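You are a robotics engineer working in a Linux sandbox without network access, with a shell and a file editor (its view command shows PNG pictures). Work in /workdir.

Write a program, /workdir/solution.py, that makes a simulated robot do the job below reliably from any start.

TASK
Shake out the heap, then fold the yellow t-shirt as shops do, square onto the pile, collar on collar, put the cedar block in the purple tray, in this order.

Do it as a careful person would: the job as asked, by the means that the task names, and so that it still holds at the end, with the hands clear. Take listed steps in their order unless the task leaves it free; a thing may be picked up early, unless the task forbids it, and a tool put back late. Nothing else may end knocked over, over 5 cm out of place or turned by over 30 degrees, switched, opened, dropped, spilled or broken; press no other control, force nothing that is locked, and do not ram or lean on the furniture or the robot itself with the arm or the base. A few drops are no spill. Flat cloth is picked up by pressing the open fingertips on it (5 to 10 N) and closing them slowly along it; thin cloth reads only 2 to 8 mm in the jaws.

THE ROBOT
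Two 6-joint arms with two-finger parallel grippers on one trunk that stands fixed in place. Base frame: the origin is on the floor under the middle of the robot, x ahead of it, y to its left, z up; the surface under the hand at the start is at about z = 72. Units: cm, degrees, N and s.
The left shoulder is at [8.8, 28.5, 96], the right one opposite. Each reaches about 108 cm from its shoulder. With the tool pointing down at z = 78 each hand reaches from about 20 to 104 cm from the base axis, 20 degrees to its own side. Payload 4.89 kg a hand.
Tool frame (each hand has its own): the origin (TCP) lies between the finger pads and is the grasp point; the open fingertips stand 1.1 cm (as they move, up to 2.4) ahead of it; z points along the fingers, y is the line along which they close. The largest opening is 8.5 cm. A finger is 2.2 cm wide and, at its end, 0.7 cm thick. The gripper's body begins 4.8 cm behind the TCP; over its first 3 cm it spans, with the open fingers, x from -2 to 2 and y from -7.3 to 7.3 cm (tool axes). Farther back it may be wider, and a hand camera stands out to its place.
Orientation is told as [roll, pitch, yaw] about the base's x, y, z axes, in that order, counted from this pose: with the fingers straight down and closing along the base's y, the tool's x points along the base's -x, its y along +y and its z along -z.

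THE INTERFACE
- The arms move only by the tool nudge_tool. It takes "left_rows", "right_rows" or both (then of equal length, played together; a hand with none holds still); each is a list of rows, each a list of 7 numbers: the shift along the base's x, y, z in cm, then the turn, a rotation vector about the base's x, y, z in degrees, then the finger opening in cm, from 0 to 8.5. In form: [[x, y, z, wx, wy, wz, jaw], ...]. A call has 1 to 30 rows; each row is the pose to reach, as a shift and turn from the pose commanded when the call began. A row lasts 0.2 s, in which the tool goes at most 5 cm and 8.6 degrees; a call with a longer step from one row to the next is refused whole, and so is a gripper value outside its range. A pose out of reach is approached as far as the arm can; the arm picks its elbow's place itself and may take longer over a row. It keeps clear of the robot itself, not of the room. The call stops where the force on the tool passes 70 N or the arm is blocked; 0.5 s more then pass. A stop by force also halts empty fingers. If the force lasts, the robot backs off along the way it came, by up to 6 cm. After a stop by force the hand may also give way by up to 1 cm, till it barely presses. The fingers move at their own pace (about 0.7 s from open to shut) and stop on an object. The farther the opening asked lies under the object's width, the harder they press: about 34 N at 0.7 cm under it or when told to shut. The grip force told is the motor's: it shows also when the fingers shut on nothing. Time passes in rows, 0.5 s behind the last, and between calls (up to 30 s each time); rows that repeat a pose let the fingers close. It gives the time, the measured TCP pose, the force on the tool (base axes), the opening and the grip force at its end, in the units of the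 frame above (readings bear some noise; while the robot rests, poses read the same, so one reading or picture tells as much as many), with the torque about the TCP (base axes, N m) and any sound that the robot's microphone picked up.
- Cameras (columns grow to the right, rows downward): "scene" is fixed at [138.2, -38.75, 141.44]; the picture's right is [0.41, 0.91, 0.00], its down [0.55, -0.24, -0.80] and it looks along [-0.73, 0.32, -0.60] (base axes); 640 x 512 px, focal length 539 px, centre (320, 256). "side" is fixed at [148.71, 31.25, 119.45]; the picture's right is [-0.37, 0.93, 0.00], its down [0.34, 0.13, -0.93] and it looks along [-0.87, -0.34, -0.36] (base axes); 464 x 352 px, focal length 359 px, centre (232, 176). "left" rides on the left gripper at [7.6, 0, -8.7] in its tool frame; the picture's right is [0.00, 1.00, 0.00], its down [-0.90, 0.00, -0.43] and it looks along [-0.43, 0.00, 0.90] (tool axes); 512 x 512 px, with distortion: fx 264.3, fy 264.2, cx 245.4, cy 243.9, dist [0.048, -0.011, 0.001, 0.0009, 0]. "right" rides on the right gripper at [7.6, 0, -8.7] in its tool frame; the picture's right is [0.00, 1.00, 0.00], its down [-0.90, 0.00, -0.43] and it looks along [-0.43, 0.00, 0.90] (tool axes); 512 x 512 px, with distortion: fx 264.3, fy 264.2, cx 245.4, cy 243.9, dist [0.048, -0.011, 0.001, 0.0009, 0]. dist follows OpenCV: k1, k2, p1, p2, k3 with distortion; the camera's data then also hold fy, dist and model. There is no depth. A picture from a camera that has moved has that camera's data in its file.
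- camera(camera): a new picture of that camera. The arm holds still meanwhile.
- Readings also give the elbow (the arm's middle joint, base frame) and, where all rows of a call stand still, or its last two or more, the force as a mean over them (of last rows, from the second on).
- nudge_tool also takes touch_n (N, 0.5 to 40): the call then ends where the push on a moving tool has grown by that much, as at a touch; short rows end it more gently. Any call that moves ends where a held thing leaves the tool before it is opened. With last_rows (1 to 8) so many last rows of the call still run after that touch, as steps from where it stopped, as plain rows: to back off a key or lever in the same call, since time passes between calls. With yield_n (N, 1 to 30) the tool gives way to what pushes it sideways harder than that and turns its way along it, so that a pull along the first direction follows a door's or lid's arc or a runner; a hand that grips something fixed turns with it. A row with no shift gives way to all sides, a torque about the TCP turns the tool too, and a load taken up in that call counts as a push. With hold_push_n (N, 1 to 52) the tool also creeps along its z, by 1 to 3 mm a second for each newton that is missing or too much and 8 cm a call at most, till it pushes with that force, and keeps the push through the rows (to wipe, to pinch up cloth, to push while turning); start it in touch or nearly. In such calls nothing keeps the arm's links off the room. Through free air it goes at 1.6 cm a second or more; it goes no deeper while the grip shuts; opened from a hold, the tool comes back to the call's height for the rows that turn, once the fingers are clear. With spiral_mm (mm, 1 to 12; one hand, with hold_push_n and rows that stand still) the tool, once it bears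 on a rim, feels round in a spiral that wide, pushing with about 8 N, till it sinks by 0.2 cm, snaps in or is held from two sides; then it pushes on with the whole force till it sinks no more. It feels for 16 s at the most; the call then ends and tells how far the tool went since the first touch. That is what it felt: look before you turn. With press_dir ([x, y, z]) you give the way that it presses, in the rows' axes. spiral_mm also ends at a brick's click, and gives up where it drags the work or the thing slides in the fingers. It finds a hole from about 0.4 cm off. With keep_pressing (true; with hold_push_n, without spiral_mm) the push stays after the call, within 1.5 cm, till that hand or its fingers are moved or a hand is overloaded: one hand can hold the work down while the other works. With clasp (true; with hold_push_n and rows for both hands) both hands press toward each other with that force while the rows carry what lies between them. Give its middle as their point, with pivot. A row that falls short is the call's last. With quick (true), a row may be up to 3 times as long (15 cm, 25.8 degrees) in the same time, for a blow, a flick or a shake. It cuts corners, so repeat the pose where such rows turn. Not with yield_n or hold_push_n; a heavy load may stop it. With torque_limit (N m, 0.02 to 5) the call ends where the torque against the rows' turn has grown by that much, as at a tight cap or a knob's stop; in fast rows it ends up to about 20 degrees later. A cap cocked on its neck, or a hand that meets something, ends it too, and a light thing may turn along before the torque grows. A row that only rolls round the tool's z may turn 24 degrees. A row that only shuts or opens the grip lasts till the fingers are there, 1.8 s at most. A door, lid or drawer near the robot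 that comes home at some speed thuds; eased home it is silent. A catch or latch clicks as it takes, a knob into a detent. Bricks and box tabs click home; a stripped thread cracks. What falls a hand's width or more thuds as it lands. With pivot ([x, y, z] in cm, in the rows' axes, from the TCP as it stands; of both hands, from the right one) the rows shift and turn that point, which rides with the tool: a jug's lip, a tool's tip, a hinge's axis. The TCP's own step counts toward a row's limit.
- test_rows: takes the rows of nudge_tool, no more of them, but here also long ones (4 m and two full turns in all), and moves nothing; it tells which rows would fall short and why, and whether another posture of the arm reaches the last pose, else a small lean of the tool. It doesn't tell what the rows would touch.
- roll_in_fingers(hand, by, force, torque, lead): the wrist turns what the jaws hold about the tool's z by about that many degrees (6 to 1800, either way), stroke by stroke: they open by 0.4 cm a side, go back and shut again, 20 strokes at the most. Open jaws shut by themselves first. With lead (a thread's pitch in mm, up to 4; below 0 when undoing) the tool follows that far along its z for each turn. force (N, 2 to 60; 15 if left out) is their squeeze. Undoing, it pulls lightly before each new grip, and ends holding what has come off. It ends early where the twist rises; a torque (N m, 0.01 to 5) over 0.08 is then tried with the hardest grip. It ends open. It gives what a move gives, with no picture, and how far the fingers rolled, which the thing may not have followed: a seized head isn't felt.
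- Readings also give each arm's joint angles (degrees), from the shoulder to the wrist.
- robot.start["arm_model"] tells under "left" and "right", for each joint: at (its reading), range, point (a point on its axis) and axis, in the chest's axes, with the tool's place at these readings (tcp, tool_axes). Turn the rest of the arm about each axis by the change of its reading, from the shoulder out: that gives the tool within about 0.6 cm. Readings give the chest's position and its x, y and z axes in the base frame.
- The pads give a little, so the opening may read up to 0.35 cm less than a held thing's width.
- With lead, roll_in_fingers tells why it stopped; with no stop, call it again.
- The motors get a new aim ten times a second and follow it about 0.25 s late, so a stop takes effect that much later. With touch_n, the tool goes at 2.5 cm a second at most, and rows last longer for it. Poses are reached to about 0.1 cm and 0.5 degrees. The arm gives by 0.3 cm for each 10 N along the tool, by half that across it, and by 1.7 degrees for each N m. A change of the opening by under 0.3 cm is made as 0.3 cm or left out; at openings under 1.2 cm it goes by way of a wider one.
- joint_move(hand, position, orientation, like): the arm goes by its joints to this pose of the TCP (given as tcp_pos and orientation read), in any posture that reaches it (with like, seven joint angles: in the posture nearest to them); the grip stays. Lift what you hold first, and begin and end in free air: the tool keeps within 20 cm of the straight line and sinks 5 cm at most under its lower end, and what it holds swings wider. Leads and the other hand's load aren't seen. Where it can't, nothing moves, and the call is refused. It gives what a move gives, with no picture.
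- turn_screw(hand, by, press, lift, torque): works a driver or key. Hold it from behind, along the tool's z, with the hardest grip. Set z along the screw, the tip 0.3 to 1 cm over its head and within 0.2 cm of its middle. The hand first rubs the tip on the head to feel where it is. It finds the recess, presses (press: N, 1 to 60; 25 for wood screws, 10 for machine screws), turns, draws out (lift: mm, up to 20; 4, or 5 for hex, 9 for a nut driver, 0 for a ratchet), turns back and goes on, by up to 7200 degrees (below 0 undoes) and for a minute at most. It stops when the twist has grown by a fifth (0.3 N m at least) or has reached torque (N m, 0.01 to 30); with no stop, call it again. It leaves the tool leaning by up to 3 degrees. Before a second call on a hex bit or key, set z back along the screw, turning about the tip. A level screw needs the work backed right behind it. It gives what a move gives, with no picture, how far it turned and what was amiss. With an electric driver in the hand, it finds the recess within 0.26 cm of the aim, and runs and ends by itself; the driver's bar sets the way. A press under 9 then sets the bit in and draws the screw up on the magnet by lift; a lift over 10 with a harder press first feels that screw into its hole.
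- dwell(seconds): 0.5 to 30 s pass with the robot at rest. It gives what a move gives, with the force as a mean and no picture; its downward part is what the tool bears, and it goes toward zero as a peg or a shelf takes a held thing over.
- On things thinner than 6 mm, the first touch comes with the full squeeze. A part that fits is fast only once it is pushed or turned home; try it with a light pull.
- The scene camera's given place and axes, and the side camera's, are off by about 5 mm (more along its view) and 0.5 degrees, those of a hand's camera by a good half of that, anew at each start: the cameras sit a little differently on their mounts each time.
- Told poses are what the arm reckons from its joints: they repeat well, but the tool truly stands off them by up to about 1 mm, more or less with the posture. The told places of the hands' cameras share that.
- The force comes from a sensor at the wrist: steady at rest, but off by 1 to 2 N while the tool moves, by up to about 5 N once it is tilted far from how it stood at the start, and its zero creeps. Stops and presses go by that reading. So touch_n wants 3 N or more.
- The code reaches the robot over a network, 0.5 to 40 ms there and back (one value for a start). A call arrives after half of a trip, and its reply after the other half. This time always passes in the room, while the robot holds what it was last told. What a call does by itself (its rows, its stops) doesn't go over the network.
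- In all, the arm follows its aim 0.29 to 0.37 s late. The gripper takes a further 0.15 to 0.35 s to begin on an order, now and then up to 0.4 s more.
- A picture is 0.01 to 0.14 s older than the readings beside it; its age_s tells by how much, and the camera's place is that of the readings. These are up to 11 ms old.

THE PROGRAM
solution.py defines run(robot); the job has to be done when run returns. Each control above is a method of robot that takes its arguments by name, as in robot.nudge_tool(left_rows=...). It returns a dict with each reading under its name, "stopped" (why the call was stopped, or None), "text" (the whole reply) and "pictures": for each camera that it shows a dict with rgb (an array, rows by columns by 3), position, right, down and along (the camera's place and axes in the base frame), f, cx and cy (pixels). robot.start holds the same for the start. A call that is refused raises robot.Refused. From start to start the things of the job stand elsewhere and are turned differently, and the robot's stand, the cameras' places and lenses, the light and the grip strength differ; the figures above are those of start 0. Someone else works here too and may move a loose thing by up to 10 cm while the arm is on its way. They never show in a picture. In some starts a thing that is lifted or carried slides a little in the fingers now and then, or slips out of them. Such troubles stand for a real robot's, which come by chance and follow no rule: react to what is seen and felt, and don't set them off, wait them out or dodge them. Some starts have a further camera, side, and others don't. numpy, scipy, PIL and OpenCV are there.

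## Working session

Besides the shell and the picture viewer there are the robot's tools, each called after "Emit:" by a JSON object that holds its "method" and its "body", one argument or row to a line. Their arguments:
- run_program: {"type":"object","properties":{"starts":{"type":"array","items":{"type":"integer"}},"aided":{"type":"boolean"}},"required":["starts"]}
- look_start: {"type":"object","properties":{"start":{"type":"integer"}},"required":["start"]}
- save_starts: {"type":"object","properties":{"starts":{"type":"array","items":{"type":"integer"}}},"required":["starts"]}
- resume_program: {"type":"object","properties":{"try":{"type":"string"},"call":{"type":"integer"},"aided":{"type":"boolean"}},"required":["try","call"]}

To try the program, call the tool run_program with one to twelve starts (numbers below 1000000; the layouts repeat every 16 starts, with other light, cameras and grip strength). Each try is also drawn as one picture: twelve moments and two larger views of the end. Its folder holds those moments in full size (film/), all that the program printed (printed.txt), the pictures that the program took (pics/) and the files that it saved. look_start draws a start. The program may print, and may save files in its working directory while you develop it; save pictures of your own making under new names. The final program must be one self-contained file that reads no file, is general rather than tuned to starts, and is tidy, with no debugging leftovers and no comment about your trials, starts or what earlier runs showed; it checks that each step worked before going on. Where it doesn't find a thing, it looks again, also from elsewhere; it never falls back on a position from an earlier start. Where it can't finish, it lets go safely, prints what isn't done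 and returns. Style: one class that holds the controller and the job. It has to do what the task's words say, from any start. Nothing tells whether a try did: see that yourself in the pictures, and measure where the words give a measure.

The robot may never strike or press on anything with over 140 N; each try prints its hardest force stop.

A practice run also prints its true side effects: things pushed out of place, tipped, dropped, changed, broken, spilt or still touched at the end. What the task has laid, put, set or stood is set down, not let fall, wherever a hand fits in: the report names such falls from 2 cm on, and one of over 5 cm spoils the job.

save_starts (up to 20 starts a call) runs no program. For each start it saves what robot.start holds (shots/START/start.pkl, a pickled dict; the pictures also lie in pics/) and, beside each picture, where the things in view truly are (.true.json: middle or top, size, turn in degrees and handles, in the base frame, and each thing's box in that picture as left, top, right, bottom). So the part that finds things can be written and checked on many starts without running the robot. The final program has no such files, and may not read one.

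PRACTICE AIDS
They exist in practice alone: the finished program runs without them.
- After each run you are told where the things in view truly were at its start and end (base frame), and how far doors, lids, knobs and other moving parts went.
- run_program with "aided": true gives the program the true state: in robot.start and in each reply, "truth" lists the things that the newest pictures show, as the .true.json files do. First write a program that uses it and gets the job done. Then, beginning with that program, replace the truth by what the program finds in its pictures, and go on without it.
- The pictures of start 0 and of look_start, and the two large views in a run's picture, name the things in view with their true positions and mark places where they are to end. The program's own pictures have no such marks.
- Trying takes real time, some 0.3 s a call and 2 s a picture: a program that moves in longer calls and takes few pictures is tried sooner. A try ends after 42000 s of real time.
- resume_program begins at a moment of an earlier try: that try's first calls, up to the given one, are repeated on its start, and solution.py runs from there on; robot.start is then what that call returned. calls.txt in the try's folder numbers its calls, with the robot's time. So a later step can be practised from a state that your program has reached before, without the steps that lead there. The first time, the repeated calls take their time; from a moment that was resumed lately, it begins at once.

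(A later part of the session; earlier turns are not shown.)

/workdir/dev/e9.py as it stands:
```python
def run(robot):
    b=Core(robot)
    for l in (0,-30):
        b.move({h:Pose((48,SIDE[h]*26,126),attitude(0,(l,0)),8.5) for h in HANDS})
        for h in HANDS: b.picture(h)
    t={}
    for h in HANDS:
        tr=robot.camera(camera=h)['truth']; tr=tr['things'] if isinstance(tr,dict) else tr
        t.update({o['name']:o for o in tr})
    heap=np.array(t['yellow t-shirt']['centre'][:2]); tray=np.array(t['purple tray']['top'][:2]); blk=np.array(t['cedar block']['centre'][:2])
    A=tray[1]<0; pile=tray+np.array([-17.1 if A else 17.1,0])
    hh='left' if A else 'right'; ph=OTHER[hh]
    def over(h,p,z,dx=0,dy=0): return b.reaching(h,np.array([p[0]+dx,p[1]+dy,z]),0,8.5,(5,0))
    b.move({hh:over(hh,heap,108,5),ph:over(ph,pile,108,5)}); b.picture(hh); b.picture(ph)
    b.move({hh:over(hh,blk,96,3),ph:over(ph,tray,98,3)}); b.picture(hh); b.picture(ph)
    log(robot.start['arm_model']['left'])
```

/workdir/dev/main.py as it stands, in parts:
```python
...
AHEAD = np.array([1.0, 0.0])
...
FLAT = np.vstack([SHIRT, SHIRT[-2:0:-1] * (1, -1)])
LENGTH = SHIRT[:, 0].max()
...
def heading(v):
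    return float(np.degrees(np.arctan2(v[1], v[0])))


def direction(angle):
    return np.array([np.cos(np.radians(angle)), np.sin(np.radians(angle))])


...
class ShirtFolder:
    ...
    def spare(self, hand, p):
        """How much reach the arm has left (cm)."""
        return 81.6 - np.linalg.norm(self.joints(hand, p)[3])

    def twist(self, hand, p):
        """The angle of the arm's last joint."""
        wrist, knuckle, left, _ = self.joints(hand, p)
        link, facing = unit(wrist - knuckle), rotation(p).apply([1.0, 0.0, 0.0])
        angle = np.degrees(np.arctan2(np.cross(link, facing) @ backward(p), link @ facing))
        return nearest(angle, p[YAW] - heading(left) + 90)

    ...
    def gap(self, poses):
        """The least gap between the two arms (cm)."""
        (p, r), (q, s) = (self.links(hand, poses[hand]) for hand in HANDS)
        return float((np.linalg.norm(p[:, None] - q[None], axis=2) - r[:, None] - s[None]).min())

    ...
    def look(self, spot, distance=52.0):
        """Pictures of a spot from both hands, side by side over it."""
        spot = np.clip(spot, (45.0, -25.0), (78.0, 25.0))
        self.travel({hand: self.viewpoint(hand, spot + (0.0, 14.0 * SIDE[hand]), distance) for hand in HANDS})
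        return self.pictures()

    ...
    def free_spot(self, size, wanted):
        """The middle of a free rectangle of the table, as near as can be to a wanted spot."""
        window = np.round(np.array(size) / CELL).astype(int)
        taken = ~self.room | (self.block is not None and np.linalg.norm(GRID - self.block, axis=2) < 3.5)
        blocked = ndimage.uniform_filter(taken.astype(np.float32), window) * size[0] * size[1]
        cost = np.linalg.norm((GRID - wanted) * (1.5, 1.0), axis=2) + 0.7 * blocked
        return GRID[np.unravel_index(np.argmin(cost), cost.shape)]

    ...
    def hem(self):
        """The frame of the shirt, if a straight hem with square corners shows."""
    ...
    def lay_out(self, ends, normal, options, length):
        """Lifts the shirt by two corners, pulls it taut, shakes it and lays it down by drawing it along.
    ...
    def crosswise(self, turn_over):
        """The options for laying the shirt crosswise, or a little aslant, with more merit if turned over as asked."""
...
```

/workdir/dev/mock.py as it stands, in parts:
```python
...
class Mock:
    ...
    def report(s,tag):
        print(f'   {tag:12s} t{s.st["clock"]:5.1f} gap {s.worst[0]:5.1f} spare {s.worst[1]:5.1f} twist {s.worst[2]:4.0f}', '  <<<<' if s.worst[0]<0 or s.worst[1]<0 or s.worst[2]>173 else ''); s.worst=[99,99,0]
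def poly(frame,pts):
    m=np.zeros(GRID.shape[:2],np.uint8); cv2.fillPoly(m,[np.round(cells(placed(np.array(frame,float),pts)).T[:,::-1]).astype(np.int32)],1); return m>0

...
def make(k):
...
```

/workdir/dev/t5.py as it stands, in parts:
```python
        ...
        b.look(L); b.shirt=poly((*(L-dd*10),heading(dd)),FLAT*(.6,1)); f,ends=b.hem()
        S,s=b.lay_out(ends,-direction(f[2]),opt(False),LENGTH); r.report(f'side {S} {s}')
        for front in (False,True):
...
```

View /workdir/dev/o.png

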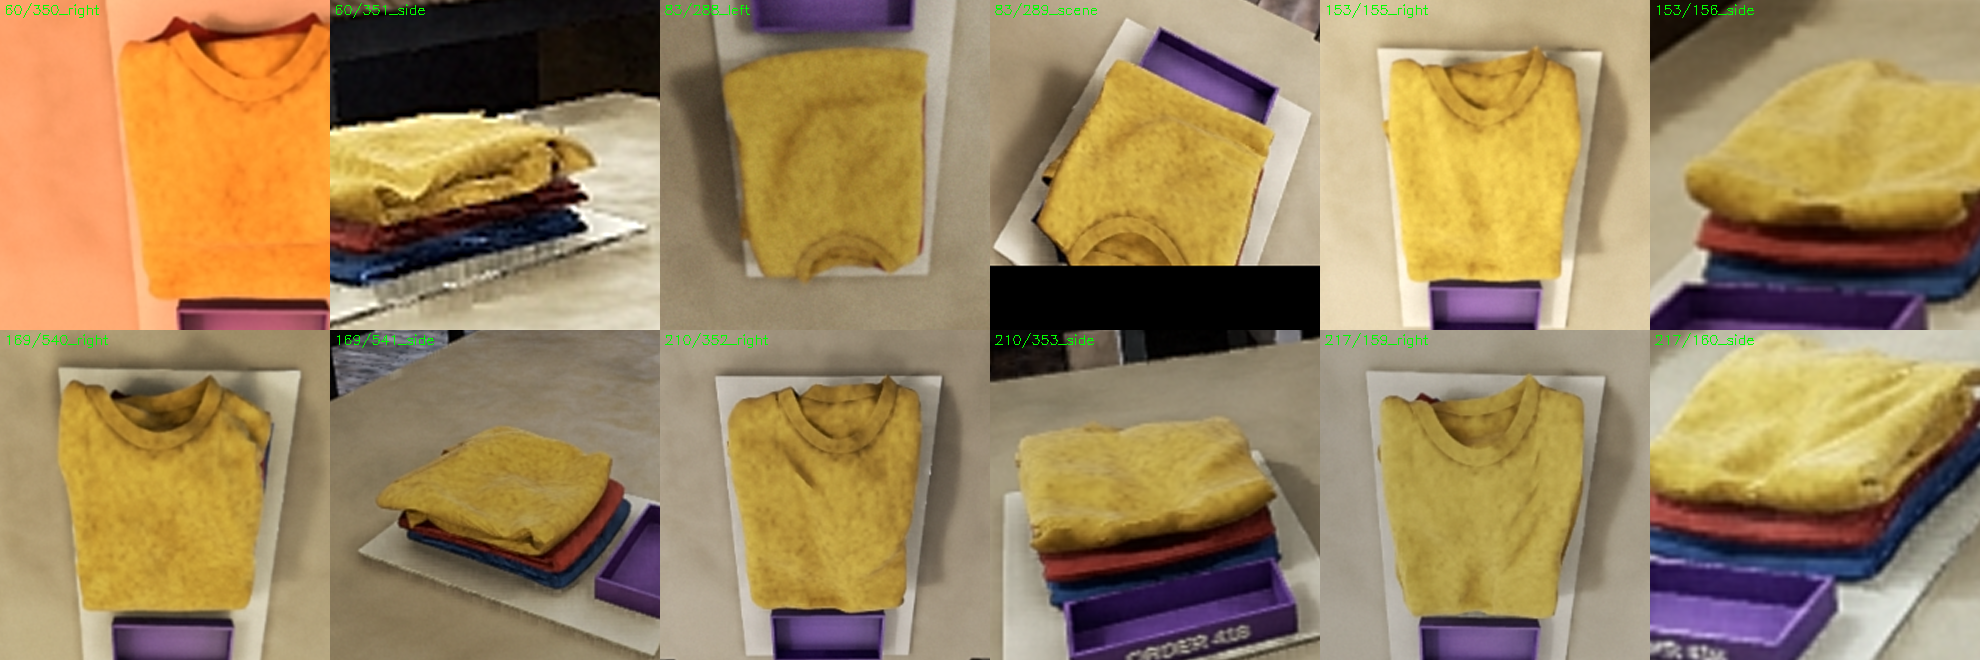

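```bash
cd /workdir && ls runs | cut -d_ -f1 | uniq -c | tr '\n' ' '; echo; for r in 017 018 019 024; do for d in runs/${r}_start*; do s=${d##*start}; echo "$((s%16)) $r $s $(grep -E 'on pile' $d/log.txt | head -1 | cut -c14-150) $(grep -E 'short' $d/log.txt | head -1 | cut -c14-36) $(grep -E ' open ' $d/log.txt | head -1 | cut -c14-22)"; done; done | sort -n
```

```text
      1 002       4 003       4 004       1 005       1 006       1 007       1 008       1 009      12 010       6 011      10 012      12 013      12 014      12 015       1 016       1 017       1 018      12 019       1 023      12 024 
0 019 48  on pile [-0.5, 0.0] -2.27 [22.3, 19.0] 0.08 [[-1.1, -0.1], [0.3, 0.3]]  short [0.0, 0.0] spots  open 25 
1 019 49  on pile [-0.2, 0.4] 2.42 [22.2, 18.9] 0.11 [[-0.4, 0.4], [-0.2, -0.7]]  short [0.0, 0.0] spots  open 25 
2 024 210  on pile [0.5, -0.1] -0.91 [23.1, 21.5] 0.13 [[0.3, 0.9], [-0.6, 1.1]] 1.22  short [0.0, 0.0] spots  open 25 
3 019 67  on pile [-1.4, 0.1] 2.5 [21.6, 18.5] 0.09 [[-2.0, 0.1], [1.0, -0.4]]  short [-0.9, -0.5] spo  open 25 
3 024 243  on pile [0.1, -1.4] -3.82 [22.7, 18.6] 0.07 [[0.2, -1.4], [-0.3, 1.4]] 0.62  short [-0.4, -1.9] spo  open 25 
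3 024 83  on pile [-0.8, -1.0] 3.74 [22.4, 20.4] 0.16 [[-1.0, -0.1], [0.4, 1.0]] 1.87  short [-0.1, -1.4] spo  open 25 
4 024 212  on pile [-0.9, -0.2] -1.49 [21.3, 18.8] 0.09 [[-1.8, -0.4], [0.3, 0.2]] 0.91  short [0.0, 0.0] spots  open 25 
7 019 55  on pile [0.5, -0.0] -0.59 [23.5, 18.5] 0.11 [[0.6, -0.4], [-0.1, -0.2]]  short [0.0, 0.0] spots  open 24 
8 019 56   
8 024 56  on pile [0.3, -0.0] -1.02 [22.3, 19.1] 0.12 [[-0.3, -0.2], [-0.7, 0.1]] 0.98  short [0.0, 0.0] spots  open 25 
9 017 105  on pile [1.8, -0.6] -2.07 [21.9, 18.8] 0.07 [[1.4, -0.7], [-2.1, 0.8]]  short [0.0, 0.0] spots  open [0,
9 018 105  on pile [1.7, 0.1] -0.45 [23.3, 18.7] 0.1 [[2.0, 0.0], [-1.3, -0.1]]  short [0.0, 0.0] spots  open [0,
9 019 121  on pile [1.9, 0.0] -1.82 [24.3, 18.6] 0.13 [[2.2, 0.0], [-1.3, -0.3]]  short [0.0, 0.0] spots  open 21 
9 019 137  on pile [0.2, -0.0] -4.02 [20.5, 18.7] 0.09 [[-0.9, -0.3], [-1.3, 0.2]]  short [0.0, 0.0] spots  open 21 
9 024 153  on pile [2.0, 0.2] -4.38 [22.6, 19.2] 0.08 [[1.5, 0.4], [-2.3, -0.0]] 0.55  short [0.0, 0.0] spots  open 21 
9 024 169  on pile [0.9, -0.1] -2.1 [20.0, 19.0] 0.08 [[-0.5, -0.2], [-2.3, 0.3]] 1.03  short [0.0, 0.0] spots  open 20 
9 024 217  on pile [1.5, -0.3] -7.12 [22.4, 18.4] 0.1 [[0.7, -0.5], [-1.0, 0.3]] 0.6  short [0.0, 0.0] spots  open 21 
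10 019 58  on pile [0.0, -0.2] -0.52 [22.3, 18.8] 0.08 [[-0.2, -0.3], [-0.3, 0.2]]  short [0.0, 0.0] spots  open 25 
11 024 59  on pile [-0.5, 0.2] -0.03 [22.2, 19.1] 0.09 [[-0.9, 0.1], [0.2, -0.3]] 0.74  short [0.0, 0.0] spots  open 25 
12 019 60   
12 024 60  on pile [1.3, 0.4] -3.53 [23.1, 18.8] 0.1 [[1.1, 0.2], [-1.0, -0.1]] 1.12  short [0.0, 0.0] spots  open 24 
13 019 61  on pile [-0.2, -0.5] 0.83 [21.5, 18.0] 0.06 [[-0.7, -0.9], [-0.3, 0.0]]      ! left hand out of  open 25 
13 024 205  on pile [0.1, 0.3] 1.48 [22.4, 19.4] 0.11 [[0.0, 0.6], [-0.2, -0.3]] 1.17  short [0.0, 0.0] spots  open 25 
14 019 62  on pile [0.6, 0.4] -2.11 [23.0, 21.2] 0.1 [[0.2, 1.3], [-0.5, 0.6]]  short [0.0, 0.0] spots  open 25 
14 024 206  on pile [-0.6, 0.2] 0.58 [21.4, 19.5] 0.11 [[-1.4, 0.4], [-0.2, -0.0]] 0.83  short [0.0, 0.0] spots  open 25 
15 019 63  on pile [0.1, 0.1] -1.24 [21.7, 18.8] 0.08 [[-0.5, -0.1], [-0.6, -0.1]]  short [0.0, 0.0] spots  open 25 
```

```bash
cd /workdir && for d in runs/019_start*; do echo == $d; grep -E "flat|front|SETBACK|END" $d/log.txt | cut -c1-100; done; cd dev; time python t5.py 208 210
```

```text
== runs/019_start121
[  790  54.0] flat [77.3, -1.9, 176.0] 12.34 13.42 32.28
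[ 1239  84.9] flat [59.0, -16.0, 88.3] 1.83 0.7 43.57
[ 1239  84.9] front [3.799999952316284, 2.799999952316284]
[ 1575 114.2] flat [42.1, -0.2, 1.6] 1.95 0.84 43.62
[ 1575 114.2] front [4.599999904632568, 5.5]
[ 2785 200.4] front [52.20000076293945]
[ 2850 256.6] END
== runs/019_start137
[  721  55.0] flat [79.1, -2.0, 176.4] 11.36 12.07 32.93
[ 1122  83.9] flat [59.3, -16.0, 89.2] 1.39 0.76 43.36
[ 1122  83.9] front [2.200000047683716, 6.199999809265137]
[ 1519 114.8] flat [42.1, 0.9, -1.9] 1.49 0.96 43.39
[ 1519 114.8] front [2.4000000953674316, 4.900000095367432]
[ 2743 197.2] SETBACK the shirt does not lie square on the pile
[ 3753 291.7] flat [59.3, -22.7, 77.0] 1.41 4.24 43.11
[ 4332 322.9] flat [59.2, -15.5, 89.2] 1.11 1.67 43.41
[ 4332 322.9] front [1.600000023841858, 2.799999952316284]
[ 4827 353.1] flat [42.6, 1.0, -1.9] 1.13 2.17 43.49
[ 4827 353.1] front [3.200000047683716, 10.899999618530273]
[ 6390 433.1] front [45.70000076293945]
[ 6457 492.7] END
== runs/019_start48
[  743  54.8] flat [78.2, -3.1, 175.1] 11.53 12.51 32.54
[ 1187  85.3] flat [61.0, -16.2, 90.6] 1.81 0.73 43.6
[ 1187  85.3] front [6.699999809265137, 6.599999904632568]
[ 1546 116.3] flat [42.4, 0.7, -0.3] 1.84 0.76 43.57
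[ 1546 116.3] front [5.900000095367432, 7.699999809265137]
[ 2725 197.9] front [56.0]
[ 2792 249.7] END
== runs/019_start49
[  772  53.7] flat [51.0, 13.7, -2.7] 11.43 12.49 32.72
[ 1182  84.4] flat [58.7, -12.4, 88.3] 1.17 1.46 43.42
[ 1182  84.4] front [7.0, 6.800000190734863]
[ 1530 114.5] flat [87.3, 9.1, -179.5] 1.48 1.03 43.54
[ 1530 114.5] front [6.300000190734863, 7.0]
[ 2827 198.5] front [39.099998474121094]
[ 2898 261.1] END
== runs/019_start55
[  761  55.6] flat [78.7, -2.4, 175.7] 11.47 12.22 32.9
[ 1201  85.9] flat [61.4, -16.0, 92.4] 1.4 0.95 43.38
[ 1201  85.9] front [4.099999904632568, 4.900000095367432]
[ 1561 117.5] flat [42.6, 0.1, -0.1] 1.7 0.94 43.45
[ 1561 117.5] front [7.099999904632568, 8.100000381469727]
[ 2764 200.8] front [78.80000305175781]
[ 2785 215.1] SETBACK an arm was held up: stopped in row 8 (left hand): the held thing left the tool
[ 2868 285.6] END
== runs/019_start56
[   16   7.5] SETBACK the shirt or the pile is not to be seen
[   33  17.4] SETBACK the shirt or the pile is not to be seen
[   50  27.1] SETBACK the shirt or the pile is not to be seen
[   68  37.0] SETBACK the shirt or the pile is not to be seen
[   71  39.5] END
== runs/019_start58
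[  802  55.2] flat [56.2, -1.7, -2.6] 11.79 12.6 32.71
[ 1213  84.6] flat [65.5, 16.2, -90.8] 1.4 1.44 43.39
[ 1213  84.6] front [7.0, 4.800000190734863]
[ 1570 114.6] flat [92.6, -0.2, 180.0] 1.61 1.36 43.48
[ 1570 114.6] front [6.400000095367432, 6.199999809265137]
[ 2770 197.1] front [52.29999923706055]
[ 2830 242.9] END
== runs/019_start60
[   15   7.8] SETBACK the shirt or the pile is not to be seen
[   32  17.7] SETBACK the shirt or the pile is not to be seen
[   49  27.4] SETBACK the shirt or the pile is not to be seen
[   67  37.5] SETBACK the shirt or the pile is not to be seen
[   69  40.0] END
== runs/019_start61
[  304  29.5] flat [62.1, -7.0, -0.0] 15.73 22.91 19.97
[  826  59.5] flat [68.9, 20.4, -111.4] 3.47 4.04 40.97
[ 1280  90.9] flat [64.1, 15.2, -92.1] 1.28 1.3 42.25
[ 1280  90.9] front [76.69999694824219, 68.4000015258789]
[ 1613 116.5] SETBACK an arm was held up: out of reach
[ 1879 140.9] flat [59.8, -6.1, 82.7] 9.41 7.92 36.55
[ 2360 170.9] flat [63.3, -18.8, 103.9] 5.95 6.54 39.73
[ 2790 202.8] flat [63.2, -18.2, 102.0] 5.17 5.4 40.49
[ 3054 232.7] flat [53.0, 0.7, -8.9] 9.03 9.99 35.39
[ 3287 262.9] flat [62.5, 15.7, -91.3] 0.88 1.41 42.96
[ 3287 262.9] front [85.69999694824219, 81.4000015258789]
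[ 3532 287.6] SETBACK an arm was held up: out of reach
[ 3854 311.8] flat [60.4, -4.5, 82.0] 7.7 8.42 35.25
[ 4475 340.8] flat [78.6, -0.2, 174.9] 6.82 6.68 38.21
[ 5095 375.6] flat [41.4, -0.7, 13.7] 0.57 0.82 42.78
[ 5095 375.6] front [5.400000095367432, 8.5]
[ 5630 406.3] flat [63.8, -15.9, 91.9] 1.16 1.07 42.99
[ 5630 406.3] front [5.800000190734863, 4.900000095367432]
[ 6154 438.2] flat [90.3, -0.3, 178.6] 0.87 0.96 43.04
[ 6154 438.2] front [7.900000095367432, 10.100000381469727]
[ 7653 525.7] front [61.0]
[ 7687 554.3] END
== runs/019_start62
[  864  61.0] flat [55.9, -3.0, -1.5] 10.44 11.27 32.47
[ 1316  93.2] flat [65.0, 15.8, -87.6] 1.33 1.01 43.05
[ 1316  93.2] front [5.5, 5.800000190734863]
[ 2049 148.8] flat [55.6, -3.3, -2.6] 8.37 9.28 34.6
[ 2460 179.3] flat [66.0, 16.0, -92.6] 1.13 1.52 42.95
[ 2460 179.3] front [61.099998474121094, 56.099998474121094]
[ 2811 207.8] flat [65.6, -24.1, 91.6] 1.05 1.49 43.48
[ 2811 207.8] front [5.0, 5.800000190734863]
[ 3059 237.1] flat [92.2, -1.9, 177.6] 0.83 0.33 43.04
[ 3059 237.1] front [5.199999809265137, 4.099999904632568]
[ 3978 318.1] front [48.20000076293945]
[ 4036 364.6] END
== runs/019_start63
[  877  58.1] flat [56.4, -0.5, -4.3] 12.34 13.45 30.59
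[ 1332  89.1] flat [62.2, 16.5, -87.4] 1.22 1.04 43.01
[ 1332  89.1] front [2.9000000953674316, 4.300000190734863]
[ 1678 120.3] flat [91.4, -0.8, 178.3] 1.0 0.85 42.94
[ 1678 120.3] front [3.5999999046325684, 4.300000190734863]
[ 2847 202.0] front [37.400001525878906]
[ 2899 246.2] END
== runs/019_start67
[  630  41.4] flat [49.5, 1.5, -5.4] 15.28 16.31 33.46
[ 1074  73.0] flat [61.0, 15.4, -92.2] 1.67 0.56 43.43
[ 1074  73.0] front [4.800000190734863, 6.0]
[ 1461 103.5] flat [86.5, 0.6, -176.9] 0.99 1.78 43.15
[ 1461 103.5] front [6.900000095367432, 4.199999809265137]
[ 2686 188.4] front [80.5999984741211]
[ 2724 217.7] END
208
   start        t  2.3 gap  33.5 spare  22.3 twist   22 
[65.   0.8] [  67.2  -40.5 -178. ]
   fetch        t 16.0 gap  22.9 spare   9.6 twist   58 
   look         t 18.7 gap  12.7 spare   8.1 twist   52 
      plans [7.5 6.5]
   sleeves [-1. -0.] t 38.3 gap  14.3 spare   2.3 twist   24 
      plans [-6.3 -7.5 -3.1  2.5 -6.7 -3.  -4.2  2.7 -6.3 -7.5 -3.1  2.5 -6.7 -3.  -4.2  2.7]
   side [59.2  3.8] [-0.2 -1. ] t 64.4 gap   3.3 spare   2.5 twist  147 
      plans [-19.8 -25.4   7.1   6.5  12.3 -19.8 -25.4   7.1   6.5  12.3  -8.    3.    7.1   1.8  -8.    3.    7.1   1.8]
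     final False [65.  0.] [-1. -0.] t 89.1 gap   5.4 spare   2.3 twist  125 
      plans [-16.8 -22.4   4.1   3.5 -16.8 -22.4   4.1   3.5  -5.    6.    4.1  -1.2  -5.    6.    4.1  -1.2]
     final True [60.  -1.8] [-0.2  1. ] t115.0 gap   1.0 spare   1.5 twist  115 
      plans [  6.6   6.3 -28.2 -30.6  12.3   6.6   6.3 -28.2 -30.6  12.3   6.6   3.9  -2.1   3.2   6.6   3.9  -2.1   3.2]
       then [65.  0.] [-1. -0.] t139.7 gap   4.6 spare   2.3 twist  126 
      plans [  5.9 -20.5   5.5 -25.6   6.3 -28.4   5.7 -30.7   5.9 -20.5   5.5 -25.6   6.3 -28.4   5.7 -30.7]
   side [60.  6.] [ 0. -1.] t167.6 gap   5.2 spare   2.7 twist  120 
      plans [-19.9 -25.8   7.2   6.3  12.2 -19.9 -25.8   7.2   6.3  12.2  -6.3   3.1   7.2   1.6  -6.3   3.1   7.2   1.6]
     final False [65.  0.] [-1. -0.] t192.5 gap   2.5 spare   2.3 twist  126 
      plans [-16.9 -22.8   4.2   3.3 -16.9 -22.8   4.2   3.3  -3.3   6.1   4.2  -1.4  -3.3   6.1   4.2  -1.4]
     final True [60.  -1.8] [-0.2  1. ] t218.0 gap   2.8 spare   1.6 twist  117 
      plans [  6.6   6.3 -28.2 -30.6  12.3   6.6   6.3 -28.2 -30.6  12.3   6.6   3.9  -2.1   3.2   6.6   3.9  -2.1   3.2]
       then [65.  0.] [-1. -0.] t242.7 gap   4.9 spare   2.3 twist  126 
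   look         t247.0 gap  12.7 spare  13.9 twist  116 
      plans [2.2 0.5 2.6 2.6]
   fold         t258.3 gap   5.4 spare   1.3 twist   46 
      plans [2.6 2.6 2.2 0.2]
   fold         t272.1 gap   4.5 spare   0.7 twist   46 
      plans [  2.3   2.3 -10.7 -10.7]
   fold         t287.7 gap   4.4 spare   0.7 twist   79 
      short [0. 0.] spots [ 8.2 -7.5] [8.2 7.5] [ 64.4   7.5  72.6 -90.   -5.5  11.    5. ]
      open 25 [[-0.  11. ]
 [ 6.8 14.8]
 [ 7.9 20.2]
 [ 5.8 24.5]
 [ 1.4 27.9]
 [-5.2 30.6]]
      short [0. 0.] spots [ 8.2 -7.5] [8.2 7.5] [ 64.4   7.5  72.6 -90.   -5.5  11.    5. ]
      open 25 [[-0.  11. ]
 [ 5.3 14. ]
 [ 5.9 18.8]
 [ 3.9 22.8]
 [-0.3 26.2]
 [-6.4 29. ]]
      short [0. 0.] spots [ 8.2 -7.5] [8.2 7.5] [ 64.4   7.5  72.6 -90.   -5.5  11.    5. ]
      open 25 [[-0.  11. ]
 [ 3.8 12.9]
 [ 3.6 17. ]
 [ 1.4 20.7]
 [-2.4 23.9]
 [-8.3 27. ]]
      short [0. 0.] spots [ 8.2 -7.5] [8.2 7.5] [ 64.4   7.5  72.6 -90.   -5.5  11.    5. ]
      open 25 [[ -0.   11. ]
 [  1.5  11. ]
 [  0.1  13.8]
 [ -2.7  16.9]
 [ -6.6  20.1]
 [-11.5  23.4]]
      margin [7.6 7.6 7.6 7.6]
   carry        t312.0 gap   7.2 spare   0.6 twist  114 
9.371708633999999
210
   start        t  2.1 gap  33.5 spare  25.2 twist   22 
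[65.   0.8] [  77.2  -40.5 -178. ]
   fetch        t 16.8 gap  23.7 spare   9.6 twist   86 
   look         t 19.5 gap  12.7 spare   8.1 twist   44 
      plans [7.5 6.5]
   sleeves [-1. -0.] t 39.1 gap  14.3 spare   2.3 twist   24 
      plans [-7.  -6.7 -3.   2.5 -6.7 -3.  -4.6  2.9 -7.  -6.7 -3.   2.5 -6.7 -3.  -4.6  2.9]
   side [60.  6.] [-0.2 -1. ] t 65.2 gap   4.8 spare   2.5 twist  147 
      plans [-21.  -25.7   7.1   6.7  12.3 -21.  -25.7   7.1   6.7  12.3  -7.1   3.    7.1   1.   -7.1   3.    7.1   1. ]
     final False [65.  0.] [-1. -0.] t 89.9 gap   5.6 spare   2.3 twist  125 
      plans [-18.  -22.7   4.1   3.7 -18.  -22.7   4.1   3.7  -4.1   6.    4.1  -2.   -4.1   6.    4.1  -2. ]
     final True [60. -2.] [-0.2  1. ] t115.8 gap   1.0 spare   1.3 twist  115 
      plans [  6.7   6.3 -28.2 -33.7  12.3   6.7   6.3 -28.2 -33.7  12.3   6.7   3.6  -2.1   3.4   6.7   3.6  -2.1   3.4]
       then [65.  0.] [-1. -0.] t140.5 gap   4.7 spare   2.3 twist  126 
      plans [  5.9 -21.7   5.5 -26.    6.3 -28.4   5.9 -33.5   5.9 -21.7   5.5 -26.    6.3 -28.4   5.9 -33.5]
   side [60.  6.] [ 0. -1.] t168.4 gap   5.2 spare   2.7 twist  120 
      plans [-21.  -26.5   7.2   6.6  12.2 -21.  -26.5   7.2   6.6  12.2  -5.4   3.1   7.2   0.9  -5.4   3.1   7.2   0.9]
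     final False [65.  0.] [-1. -0.] t193.3 gap   2.5 spare   2.3 twist  126 
      plans [-18.  -23.5   4.2   3.6 -18.  -23.5   4.2   3.6  -2.4   6.1   4.2  -2.1  -2.4   6.1   4.2  -2.1]
     final True [60. -2.] [-0.2  1. ] t218.8 gap   2.9 spare   1.6 twist  117 
      plans [  6.7   6.3 -28.2 -33.7  12.3   6.7   6.3 -28.2 -33.7  12.3   6.7   3.6  -2.1   3.4   6.7   3.6  -2.1   3.4]
       then [65.  0.] [-1. -0.] t243.5 gap   5.0 spare   2.3 twist  126 
   look         t247.8 gap  12.7 spare  13.9 twist  116 
      plans [2.2 0.5 2.6 2.6]
   fold         t259.1 gap   5.4 spare   1.3 twist   46 
      plans [2.6 2.6 2.2 0.2]
   fold         t272.9 gap   4.5 spare   0.7 twist   46 
      plans [  2.3   2.3 -10.7 -10.7]
   fold         t288.5 gap   4.4 spare   0.7 twist   79 
      short [0. 0.] spots [ 8.2 -7.5] [8.2 7.5] [ 64.4   7.5  72.9 -90.   -5.5  25.    5. ]
      open 24 [[ -0.   25. ]
 [  1.7  29.7]
 [ -1.8  33.9]
 [ -8.3  37.1]
 [-17.9  39.5]]
      short [0. 0.] spots [ 8.2 -7.5] [8.2 7.5] [ 64.4   7.5  72.9 -90.   -5.5  25.    5. ]
      open 24 [[ -0.   25. ]
 [  0.9  29. ]
 [ -2.5  32.9]
 [ -9.   36. ]
 [-18.4  38.7]]
      short [0. 0.] spots [ 8.2 -7.5] [8.2 7.5] [ 64.4   7.5  72.9 -90.   -5.5  25.    5. ]
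      open 24 [[ -0.   25. ]
 [  0.1  28.1]
 [ -3.6  31.6]
 [ -9.6  34.6]
 [-19.4  37.8]]
      short [0. 0.] spots [ 8.2 -7.5] [8.2 7.5] [ 64.4   7.5  72.9 -90.   -5.5  25.    5. ]
      open 24 [[ -0.   25. ]
 [ -1.3  26.7]
 [ -5.8  29.6]
 [-11.6  32.4]
 [-20.7  35.8]]
      margin [3.6 3.6 3.6 3.6]
   carry        t313.5 gap   3.6 spare   0.6 twist  110 
9.19508868
real	0m19.234s
user	0m19.010s
sys	0m0.448s
```

```bash
cd /workdir/dev; cat > t30.py <<'E'
from mock import *
def detail(self,ways):
    g=[self.gap({'left':l,'right':r}) for l,r in zip(ways['left'],ways['right'])]
    s=[min(self.spare('left',l),self.spare('right',r)) for l,r in zip(ways['left'],ways['right'])]
    t=[(self.twist('left',l),self.twist('right',r)) for l,r in zip(ways['left'],ways['right'])]
    return np.array(g),np.array(s),np.array(t).T.round()
for k in map(int,sys.argv[1:]):
    r,b=make(k); print(r.start['arm_model']['left']['joints'][-1] if 'joints' in r.start['arm_model']['left'] else '')
    L=b.free_spot((46, 52), (65, 0)); wanted = AHEAD * np.sign(direction(b.pile[2])[0])
    real=b.easiest
    def e(grips,ways):
        m,g,w=real(grips,ways); G,S,T=detail(b,w); print(round(m,1),'gap',G,'spare',round(S.min(),1),'\n',T); return m,g,w
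    b.easiest=e; dd=wanted
    b.look(L); b.shirt=poly((*(L-dd*10),heading(dd)),FLAT*(.6,1)); f,ends=b.hem(); print(f,ends)
    print([(round(o[0],1),*o[1:]) for o in b.crosswise(False)])
    S,s=b.lay_out(ends,-direction(f[2]),b.crosswise(False),LENGTH); r.report(f'side {S} {s}')
E
python t30.py 210 | head -40; sed -n '/54.8\] flat/,/85.3\] flat/p' ../runs/019_start48/log.txt | cut -c1-260;  sed -n '/53.3\] flat/,/87.8\] flat/p' ../runs/024_start210/log.txt | cut -c1-260; diff main_019.py main.py
```

```text
   start        t  2.1 gap  33.5 spare  25.2 twist   22 

[ 74.9   0.7 179.9] [[ 74.9 -14.7]
 [ 74.9  16.1]]
[(np.float64(0.2), array([59.8, -2.2]), array([0., 1.]), False), (np.float64(-2.8), array([59.8, -2.2]), array([0., 1.]), True), (np.float64(-0.3), array([60., -2.]), array([-0.2,  1. ]), False), (np.float64(-3.3), array([60., -2.]), array([-0.2,  1. ]), True), (np.float64(0.6), array([60.,  6.]), array([ 0., -1.]), False), (np.float64(-2.4), array([60.,  6.]), array([ 0., -1.]), True), (np.float64(0.1), array([60.,  6.]), array([-0.2, -1. ]), False), (np.float64(-2.9), array([60.,  6.]), array([-0.2, -1. ]), True)]
-2.1 gap [21.6 19.7  2.4 -2.1  3.6  7.5 10.8 11.7 12.4] spare 1.0 
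 [[-37.  -1.  87.  93.  91.  86.  79.  70.  59.]
 [ 35.  65. 124. 133. 129. 122. 115. 109. 104.]]
-1.0 gap [24.4 25.3 15.2 15.7 17.6 12.6  2.8 -1.   1. ] spare 2.4 
 [[100.  65.  29.  37.  32.  20.   1. -22. -49.]
 [ 78.  52. -25.  -7. -14. -25. -29. -27. -17.]]
-0.6 gap [21.6 18.9  1.6 -0.6 -0.   3.1  6.8  9.4 11.3] spare 2.2 
 [[-37.   4. 100. 104. 103.  99.  94.  88.  79.]
 [ 35.  69. 135. 143. 139. 132. 126. 119. 113.]]
3.1 gap [24.4 25.8 18.4 16.9 19.2 20.1 11.4  6.9  3.1] spare 3.1 
 [[100.  68.  39.  47.  42.  29.  10. -13. -40.]
 [ 78.  58.  -3.  14.   8.  -4. -10. -11.  -3.]]
-2.1 gap [21.6 19.   1.4 -2.1  2.2  6.1 10.  11.5 12.1] spare 3.2 
 [[ -37.  -68. -128. -137. -133. -126. -119. -113. -107.]
 [  35.   -2.  -91.  -96.  -94.  -89.  -83.  -75.  -65.]]
0.1 gap [24.4 25.3 14.9 14.9 17.  15.4  4.8  0.1  2.2] spare 2.2 
 [[ -80.  -55.   19.    0.    8.   20.   26.   25.   17.]
 [-102.  -67.  -32.  -40.  -35.  -23.   -4.   20.   47.]]
-1.2 gap [17.9 17.1  0.6 -1.2 -0.   2.1  6.4  9.2 11.1] spare 3.7 
 [[ 143.  108.   41.   33.   37.   44.   50.   57.   63.]
 [  35.   -8. -103. -107. -106. -103.  -98.  -92.  -85.]]
5.1 gap [24.4 25.8 18.1 16.4 18.7 21.9 13.   9.   5.1] spare 2.4 
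 [[ -80.  -61.   -3.  -21.  -14.   -1.    6.    9.    3.]
 [-102.  -71.  -42.  -49.  -45.  -32.  -12.   10.   37.]]
-2.1 gap [21.6 19.7  2.4 -2.1  3.6  7.5 10.8 11.7 12.4] spare 1.0 
 [[-37.  -1.  87.  93.  91.  86.  79.  70.  59.]
 [ 35.  65. 124. 133. 129. 122. 115. 109. 104.]]
-1.0 gap [24.4 25.3 15.2 15.7 17.6 12.6  2.8 -1.   1. ] spare 2.4 
 [[100.  65.  29.  37.  32.  20.   1. -22. -49.]
 [ 78.  52. -25.  -7. -14. -25. -29. -27. -17.]]
-0.6 gap [21.6 18.9  1.6 -0.6 -0.   3.1  6.8  9.4 11.3] spare 2.2 
 [[-37.   4. 100. 104. 103.  99.  94.  88.  79.]
 [ 35.  69. 135. 143. 139. 132. 126. 119. 113.]]
3.1 gap [24.4 25.8 18.4 16.9 19.2 20.1 11.4  6.9  3.1] spare 3.1 
 [[100.  68.  39.  47.  42.  29.  10. -13. -40.]
[  743  54.8] flat [78.2, -3.1, 175.1] 11.53 12.51 32.54
[  743  54.8] plans [6.0, 3.1, 6.4, 3.2, 6.0, 3.1, 6.4, 3.2]
[  758  59.5]   down | [ 77.9 11.5 72.1 -51.8 2. 1.6] F [1.0, 0.3, 1.5] T [-3.0, 17.0] w 3.99 j -40 -39 | [ 75.2 -17.9 72.1 36.5 1.7 -2.1] F [-0.8, -0.9, 4.1] T [11.0, -1.0] w 4.03 j -29 29
[  774  60.5]   down | [ 77.9 11.5 72.1 -51.8 2.1 1.7] F [0.7, 0.4, 3.9] T [-4.0, 19.0] w 3.99 j -40 -39 | [ 75.2 -17.9 72.1 36.5 1.7 -2.1] F [-0.9, -1.0, 5.0] T [9.0, -1.0] w 4.03 j -29 29
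[  820  62.9]   pinched | [ 76.5 10.5 72.1 -51.8 1.7 1.9] F [1.6, -0.1, 5.2] T [-3.0, 7.0] w 0.23 j -39 -38 | [ 74.4 -16.4 72.1 36.5 1.4 -2.1] F [-1.3, -2.0, 6.5] T [17.0, 1.0] w 0.26 j -28 27
[  926  68.3]   lifted | [ 73.1 17.2 119. -136.4 -1.9 0.8] F [0.1, -0.4, -1.1] T [5.0, 3.0] w 0.23 j -127 -127 | [ 47. 17.2 119. -48.2 -1.8 -2.8] F [-0.5, -0.6, -0.2] T [5.0, -10.0] w 0.26 j 93 -93
[  974  70.3]   taut | [ 75.3 17.1 118.9 -136.6 -4.5 1.9] F [-2.6, -0.1, 0.2] T [2.0, 13.0] w 0.23 j -128 -128 | [ 44.9 17.2 118.9 -48.3 -1.9 -2.9] F [2.3, -0.5, -0.7] T [5.0, -13.0] w 0.26 j 94 -94
[ 1152  78.9]   laid | [ 74.8 -13.4 73.3 -136.4 -0.6 -0.1] F [-2.1, 0.1, 0.2] T [0.0, 0.0] w 0.23 j -106 -106 | [ 45. -13.4 73.2 -48.5 0. 0.3] F [1.6, -0.4, -0.1] T [8.0, -8.0] w 0.26 j 69 -68
[ 1181  80.9] place [65.0, 0.0] wanted [-1.0, -0.0]
[ 1187  85.3] snap 4 [60.7, 5.3] 1435
[ 1187  85.3] hems [(np.float32(0.89), array([ 60.8, -15.8,  90.6])), (np.float32(3.43), array([  68.3,   19. , -122.2])), (np.float32(3.91), array([ 53.5,  18.7, -54.5])), (np.float32(2.88), array([ 52.8,  21.7, -66.6])), (np.float32(2.48), array([43. ,  0.2,
[ 1187  85.3] flat [61.0, -16.2, 90.6] 1.81 0.73 43.6
[  414  53.3] flat [79.1, -1.8, 176.5] 10.86 11.71 33.46
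[  414  53.3] plans [-7.9, -2.7, -3.4, 2.8, -7.1, -4.0, -4.4, 2.9, -7.9, -2.7, -3.4, 2.8, -7.1, -4.0, -4.4, 2.9]
[  435  61.0]   down | [ 78.6 12.6 72.1 -52.7 2.2 1.4] F [0.1, -0.1, 2.8] T [2.0, 6.0] w 4.0 j -41 -41 | [ 76.5 -16.3 72.1 -137.1 1.8 -2. ] F [-0.6, -0.1, 2.4] T [0.0, -5.0] w 3.92 j 146 -146
[  453  62.1]   down | [ 78.6 12.6 72.1 -52.7 2.2 1.4] F [-0.6, 0.3, 4.5] T [0.0, 3.0] w 4.0 j -41 -41 | [ 76.5 -16.3 72.1 -137.1 1.8 -2. ] F [-1.0, -0.5, 4.8] T [3.0, -1.0] w 3.92 j 146 -146
[  505  64.6]   pinched | [ 77.3 11.7 72.1 -52.7 1.8 1.9] F [2.1, 0.5, 8.3] T [3.0, 11.0] w 0.29 j -40 -40 | [ 75.5 -15. 72.1 -137.1 1.8 -2. ] F [0.9, -1.3, 6.9] T [0.0, 4.0] w 0.32 j 147 -147
[  603  70.5]   lifted | [ 50. 19.8 119. -12.4 -22.3 5.1] F [1.0, 0.1, 1.3] T [6.0, 22.0] w 0.29 j -2 -2 | [ 75.1 13.9 119. -12.1 -18.7 -26.2] F [-1.6, 0.4, -0.6] T [-15.0, -11.0] w 0.32 j 42 -42
[  635  72.6]   taut | [ 47.5 20.4 118.9 -12.3 -22.5 5.1] F [3.6, -0.4, 1.2] T [0.0, 9.0] w 0.29 j -2 -2 | [ 77.5 13.4 119. -12.2 -21.1 -27.3] F [-4.0, 1.0, -0.5] T [-11.0, 2.0] w 0.32 j 41 -41
[  783  81.4]   laid | [ 41.1 -9.5 73.3 -52.8 -27.9 -21.6] F [3.6, -0.9, 1.7] T [-5.0, 25.0] w 0.29 j 6 6 | [ 70.4 -16.3 73.2 31.1 17.8 -30.1] F [-3.1, 2.7, -0.2] T [-34.0, -3.0] w 0.32 j -37 37
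[  814  84.6] place [65.0, 0.0] wanted [-1.0, -0.0]
[  819  87.8] snap 4 [61.0, 4.1] 1410
[  819  87.8] hems [(np.float32(0.81), array([ 55.7, -15.9,  77.9])), (np.float32(2.34), array([ 77.9,  -4.5, 153.3])), (np.float32(2.64), array([  73.2,   18.3, -124.3])), (np.float32(2.26), array([ 56.9,  22.6, -81.6])), (np.float32(2.01), array([41.8,  3.9,
[  819  87.8] flat [56.2, -16.5, 77.8] 1.83 1.12 43.39
162c162
<         self.piled = False
---
>         self.piled, self.results = False, 0
214c214
<         parts = [(base + 13.8 * inward, elbow + 13.8 * inward, 6.0), (elbow, base + span, 5.0),
---
>         parts = [(base + 13.8 * inward, elbow + 13.8 * inward, 6.8), (elbow, base + span, 5.0),
364,365d363
<             red, blue = np.log(tones[:, ::2] / tones[:, 1:2]).T
<             tones = tones[(np.abs(red - 0.1) < 0.2) & (np.abs(blue + 0.22) < 0.22)]
366a365,367
>                 hues = np.log(tones[:, ::2] / tones[:, 1:2])
>                 odd = np.abs(hues - np.median(hues, axis=0)).max(1)
>                 tones = tones[odd <= odd.min() + 0.15]
726c727
<                 ways = self.held_way(grips, drawn if normal is None else normal, stops[1::2], HEM / 2)
---
>                 ways = self.held_way(grips, drawn if normal is None else normal, stops[1:], HEM / 2 + 0.5)
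847,851c848
<             for way in (across(AHEAD), -across(AHEAD)):
<                 crosswise = self.free_spot((35, 47), (60, 0) - 6.0 * way)
<                 options += [(-3.0 * (flip != front) - 0.1 * crosswise @ way, crosswise, way, flip)
<                             for flip in (False, True)]
<             spot, drawn = self.lay_out(ends, -direction(frame[2]), options, LENGTH)
---
>             spot, drawn = self.lay_out(ends, -direction(frame[2]), options + self.crosswise(front), LENGTH)
853a851,859
>     def crosswise(self, turn_over):
>         """The options for laying the shirt crosswise, or a little aslant, with more merit if turned over as asked."""
>         options = []
>         for side, slant in itertools.product((1.0, -1.0), (0.0, 13.0)):
>             middle = self.free_spot((35 + 0.6 * slant, 47), (60.0, -6.0 * side))
>             options += [(-3.0 * (flip != turn_over) - 0.1 * middle[1] * side - slant / 25, middle,
>                          direction(side * (90 + slant)), flip) for flip in (False, True)]
>         return options
> 
933c939
<         Where the reach of the hand from the far side ends, both set the collar down short, or both let go early.
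---
>         Where the reach of the hand from the far side ends, both set the collar down a little aside or let go early.
938,939d943
<         if self.spare(far, self.reaching(far, pose(placed(self.pile, (end, spots[far][1])), PILE + 1.6))) < -1.0:
<             begin -= 0.8
942c946
<             short += 0.2 * (-AHEAD if short[0] > -0.6 else unit(BASE[far][:2] - touch))
---
>             short += 0.2 * (SIDE[far] * across(AHEAD) if abs(short[1]) < 1.2 else unit(BASE[far][:2] - touch))
971c975
<         plans = [self.easiest(grips, self.way_to_pile(frame, spots, grips, size[0], lean)) for lean in (35, 20, 5)]
---
>         plans = [self.easiest(grips, self.way_to_pile(frame, spots, grips, size[0], lean)) for lean in (35, 27, 18, 5)]
992,994c996,997
<     def check_pile(self):
<         """Makes sure that the shirt lies on the pile with its size and edges, and shows its collar."""
<         hand = "left" if self.pile[1] > 0 else "right"
---
>     def see_pile(self, hand):
>         """Takes the shirt's region on the pile from close above."""
1002,1006c1005,1045
<         frame, size, hollow = self.package(direction(self.pile[2]))
<         ring = local(self.pile, outline(self.shirt))
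<         edges = np.array([ring.max(0), -ring.min(0)]) - self.size / 2
<         self.note('on pile', local(self.pile, frame[:2]), nearest(frame[2] - self.pile[2], 0.0), size, hollow, edges)  # dev
<         if max(np.abs(edges).max(), np.abs(size - self.size).max()) > 2.4 or abs(nearest(frame[2] - self.pile[2], 0.0)) > 7.0:
---
>         return pictures
> 
>     def tug(self, hand, frame):
>         """Draws the shirt, as it lies, by the middle of its fold until it is in the middle of the pile."""
>         spot = (self.end_at(frame, 0.0, -1) + 2.2, 0.0)
>         grip, out = self.pinching(hand, placed(frame, spot), -direction(frame[2]), 0.0)
>         if self.pinch({hand: (shifted(grip, up=PILE + 0.7), out)}, 5.0):
>             raised = shifted(self.aim[hand], up=0.7)
>             raised[LEAN] += 15.0 * out
>             drawn = shifted(raised, placed(self.pile, spot) - placed(frame, spot) + 0.3 * out)
>             drawn[LEAN] += 15.0 * out
>             self.move({hand: [self.reaching(hand, p) for p in (raised, drawn)]}, step=0.8)
>             self.show('tugged')  # dev
>             self.peek()  # dev
>         self.release([hand], 2.5)
> 
>     def sticking_out(self, frame, size):
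>         """How far anything stands out from the folded shirt's sides or its fold (cm)."""
>         edges = [[self.edge_at(frame, along, side) for along in np.arange(1 - size[0] / 2, size[0] / 2 - 2, 0.5)]
>                  for side in (1, -1)]
>         edges += [[-self.end_at(frame, beside, -1) for beside in np.arange(1 - size[1] / 2, size[1] / 2 - 1, 0.5)]]
>         return max(max(edge) - np.percentile(edge, 25) for edge in edges)
> 
>     def square_up(self):
>         """Makes sure that the shirt lies on the pile with its size and edges, and shows its collar.
> 
>         The first results have to keep within the limits by more than the cameras may be off.
>         """
>         hand = "left" if self.pile[1] > 0 else "right"
>         for tugs in range(3):
>             pictures = self.see_pile(hand)
>             frame, size, hollow = self.package(direction(self.pile[2]))
>             ring = local(self.pile, outline(self.shirt))
>             edges = np.array([ring.max(0), -ring.min(0)]) - self.size / 2
>             self.note('on pile', local(self.pile, frame[:2]), nearest(frame[2] - self.pile[2], 0.0), size, hollow, edges, self.sticking_out(frame, size))  # dev
>             if tugs == 2 or not 1.0 < local(self.pile, frame[:2])[0] < 6.0:
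>                 break
>             self.tug(hand, frame)
>         self.results += 1
>         limit = min(1.7 + 0.25 * self.results, 2.4)
>         if np.abs([*edges, size - self.size]).max() > limit or abs(nearest(frame[2] - self.pile[2], 0.0)) > 7.0:
1008,1009c1047
<         if hollow > 0.16 or not self.shows_front(pictures, np.append(placed(frame, (size[0] / 2 - LENGTH, 0.0)), frame[2]),
<                                                  PILE + 1.6):
---
>         if hollow > 0.16 or max(self.sticking_out(frame, size), size[1] - self.size[1]) > 1.5:
1010a1049,1050
>         if not self.shows_front(pictures, np.append(placed(frame, (size[0] / 2 - LENGTH, 0.0)), frame[2]), PILE + 1.6):
>             raise Setback("the collar does not show in the middle")
1026c1066
<         self.check_pile()
---
>         self.square_up()
1142c1182
<         folded = self.attempt(self.fold_shirt, 4)
---
>         folded = self.attempt(self.fold_shirt, 5)
```

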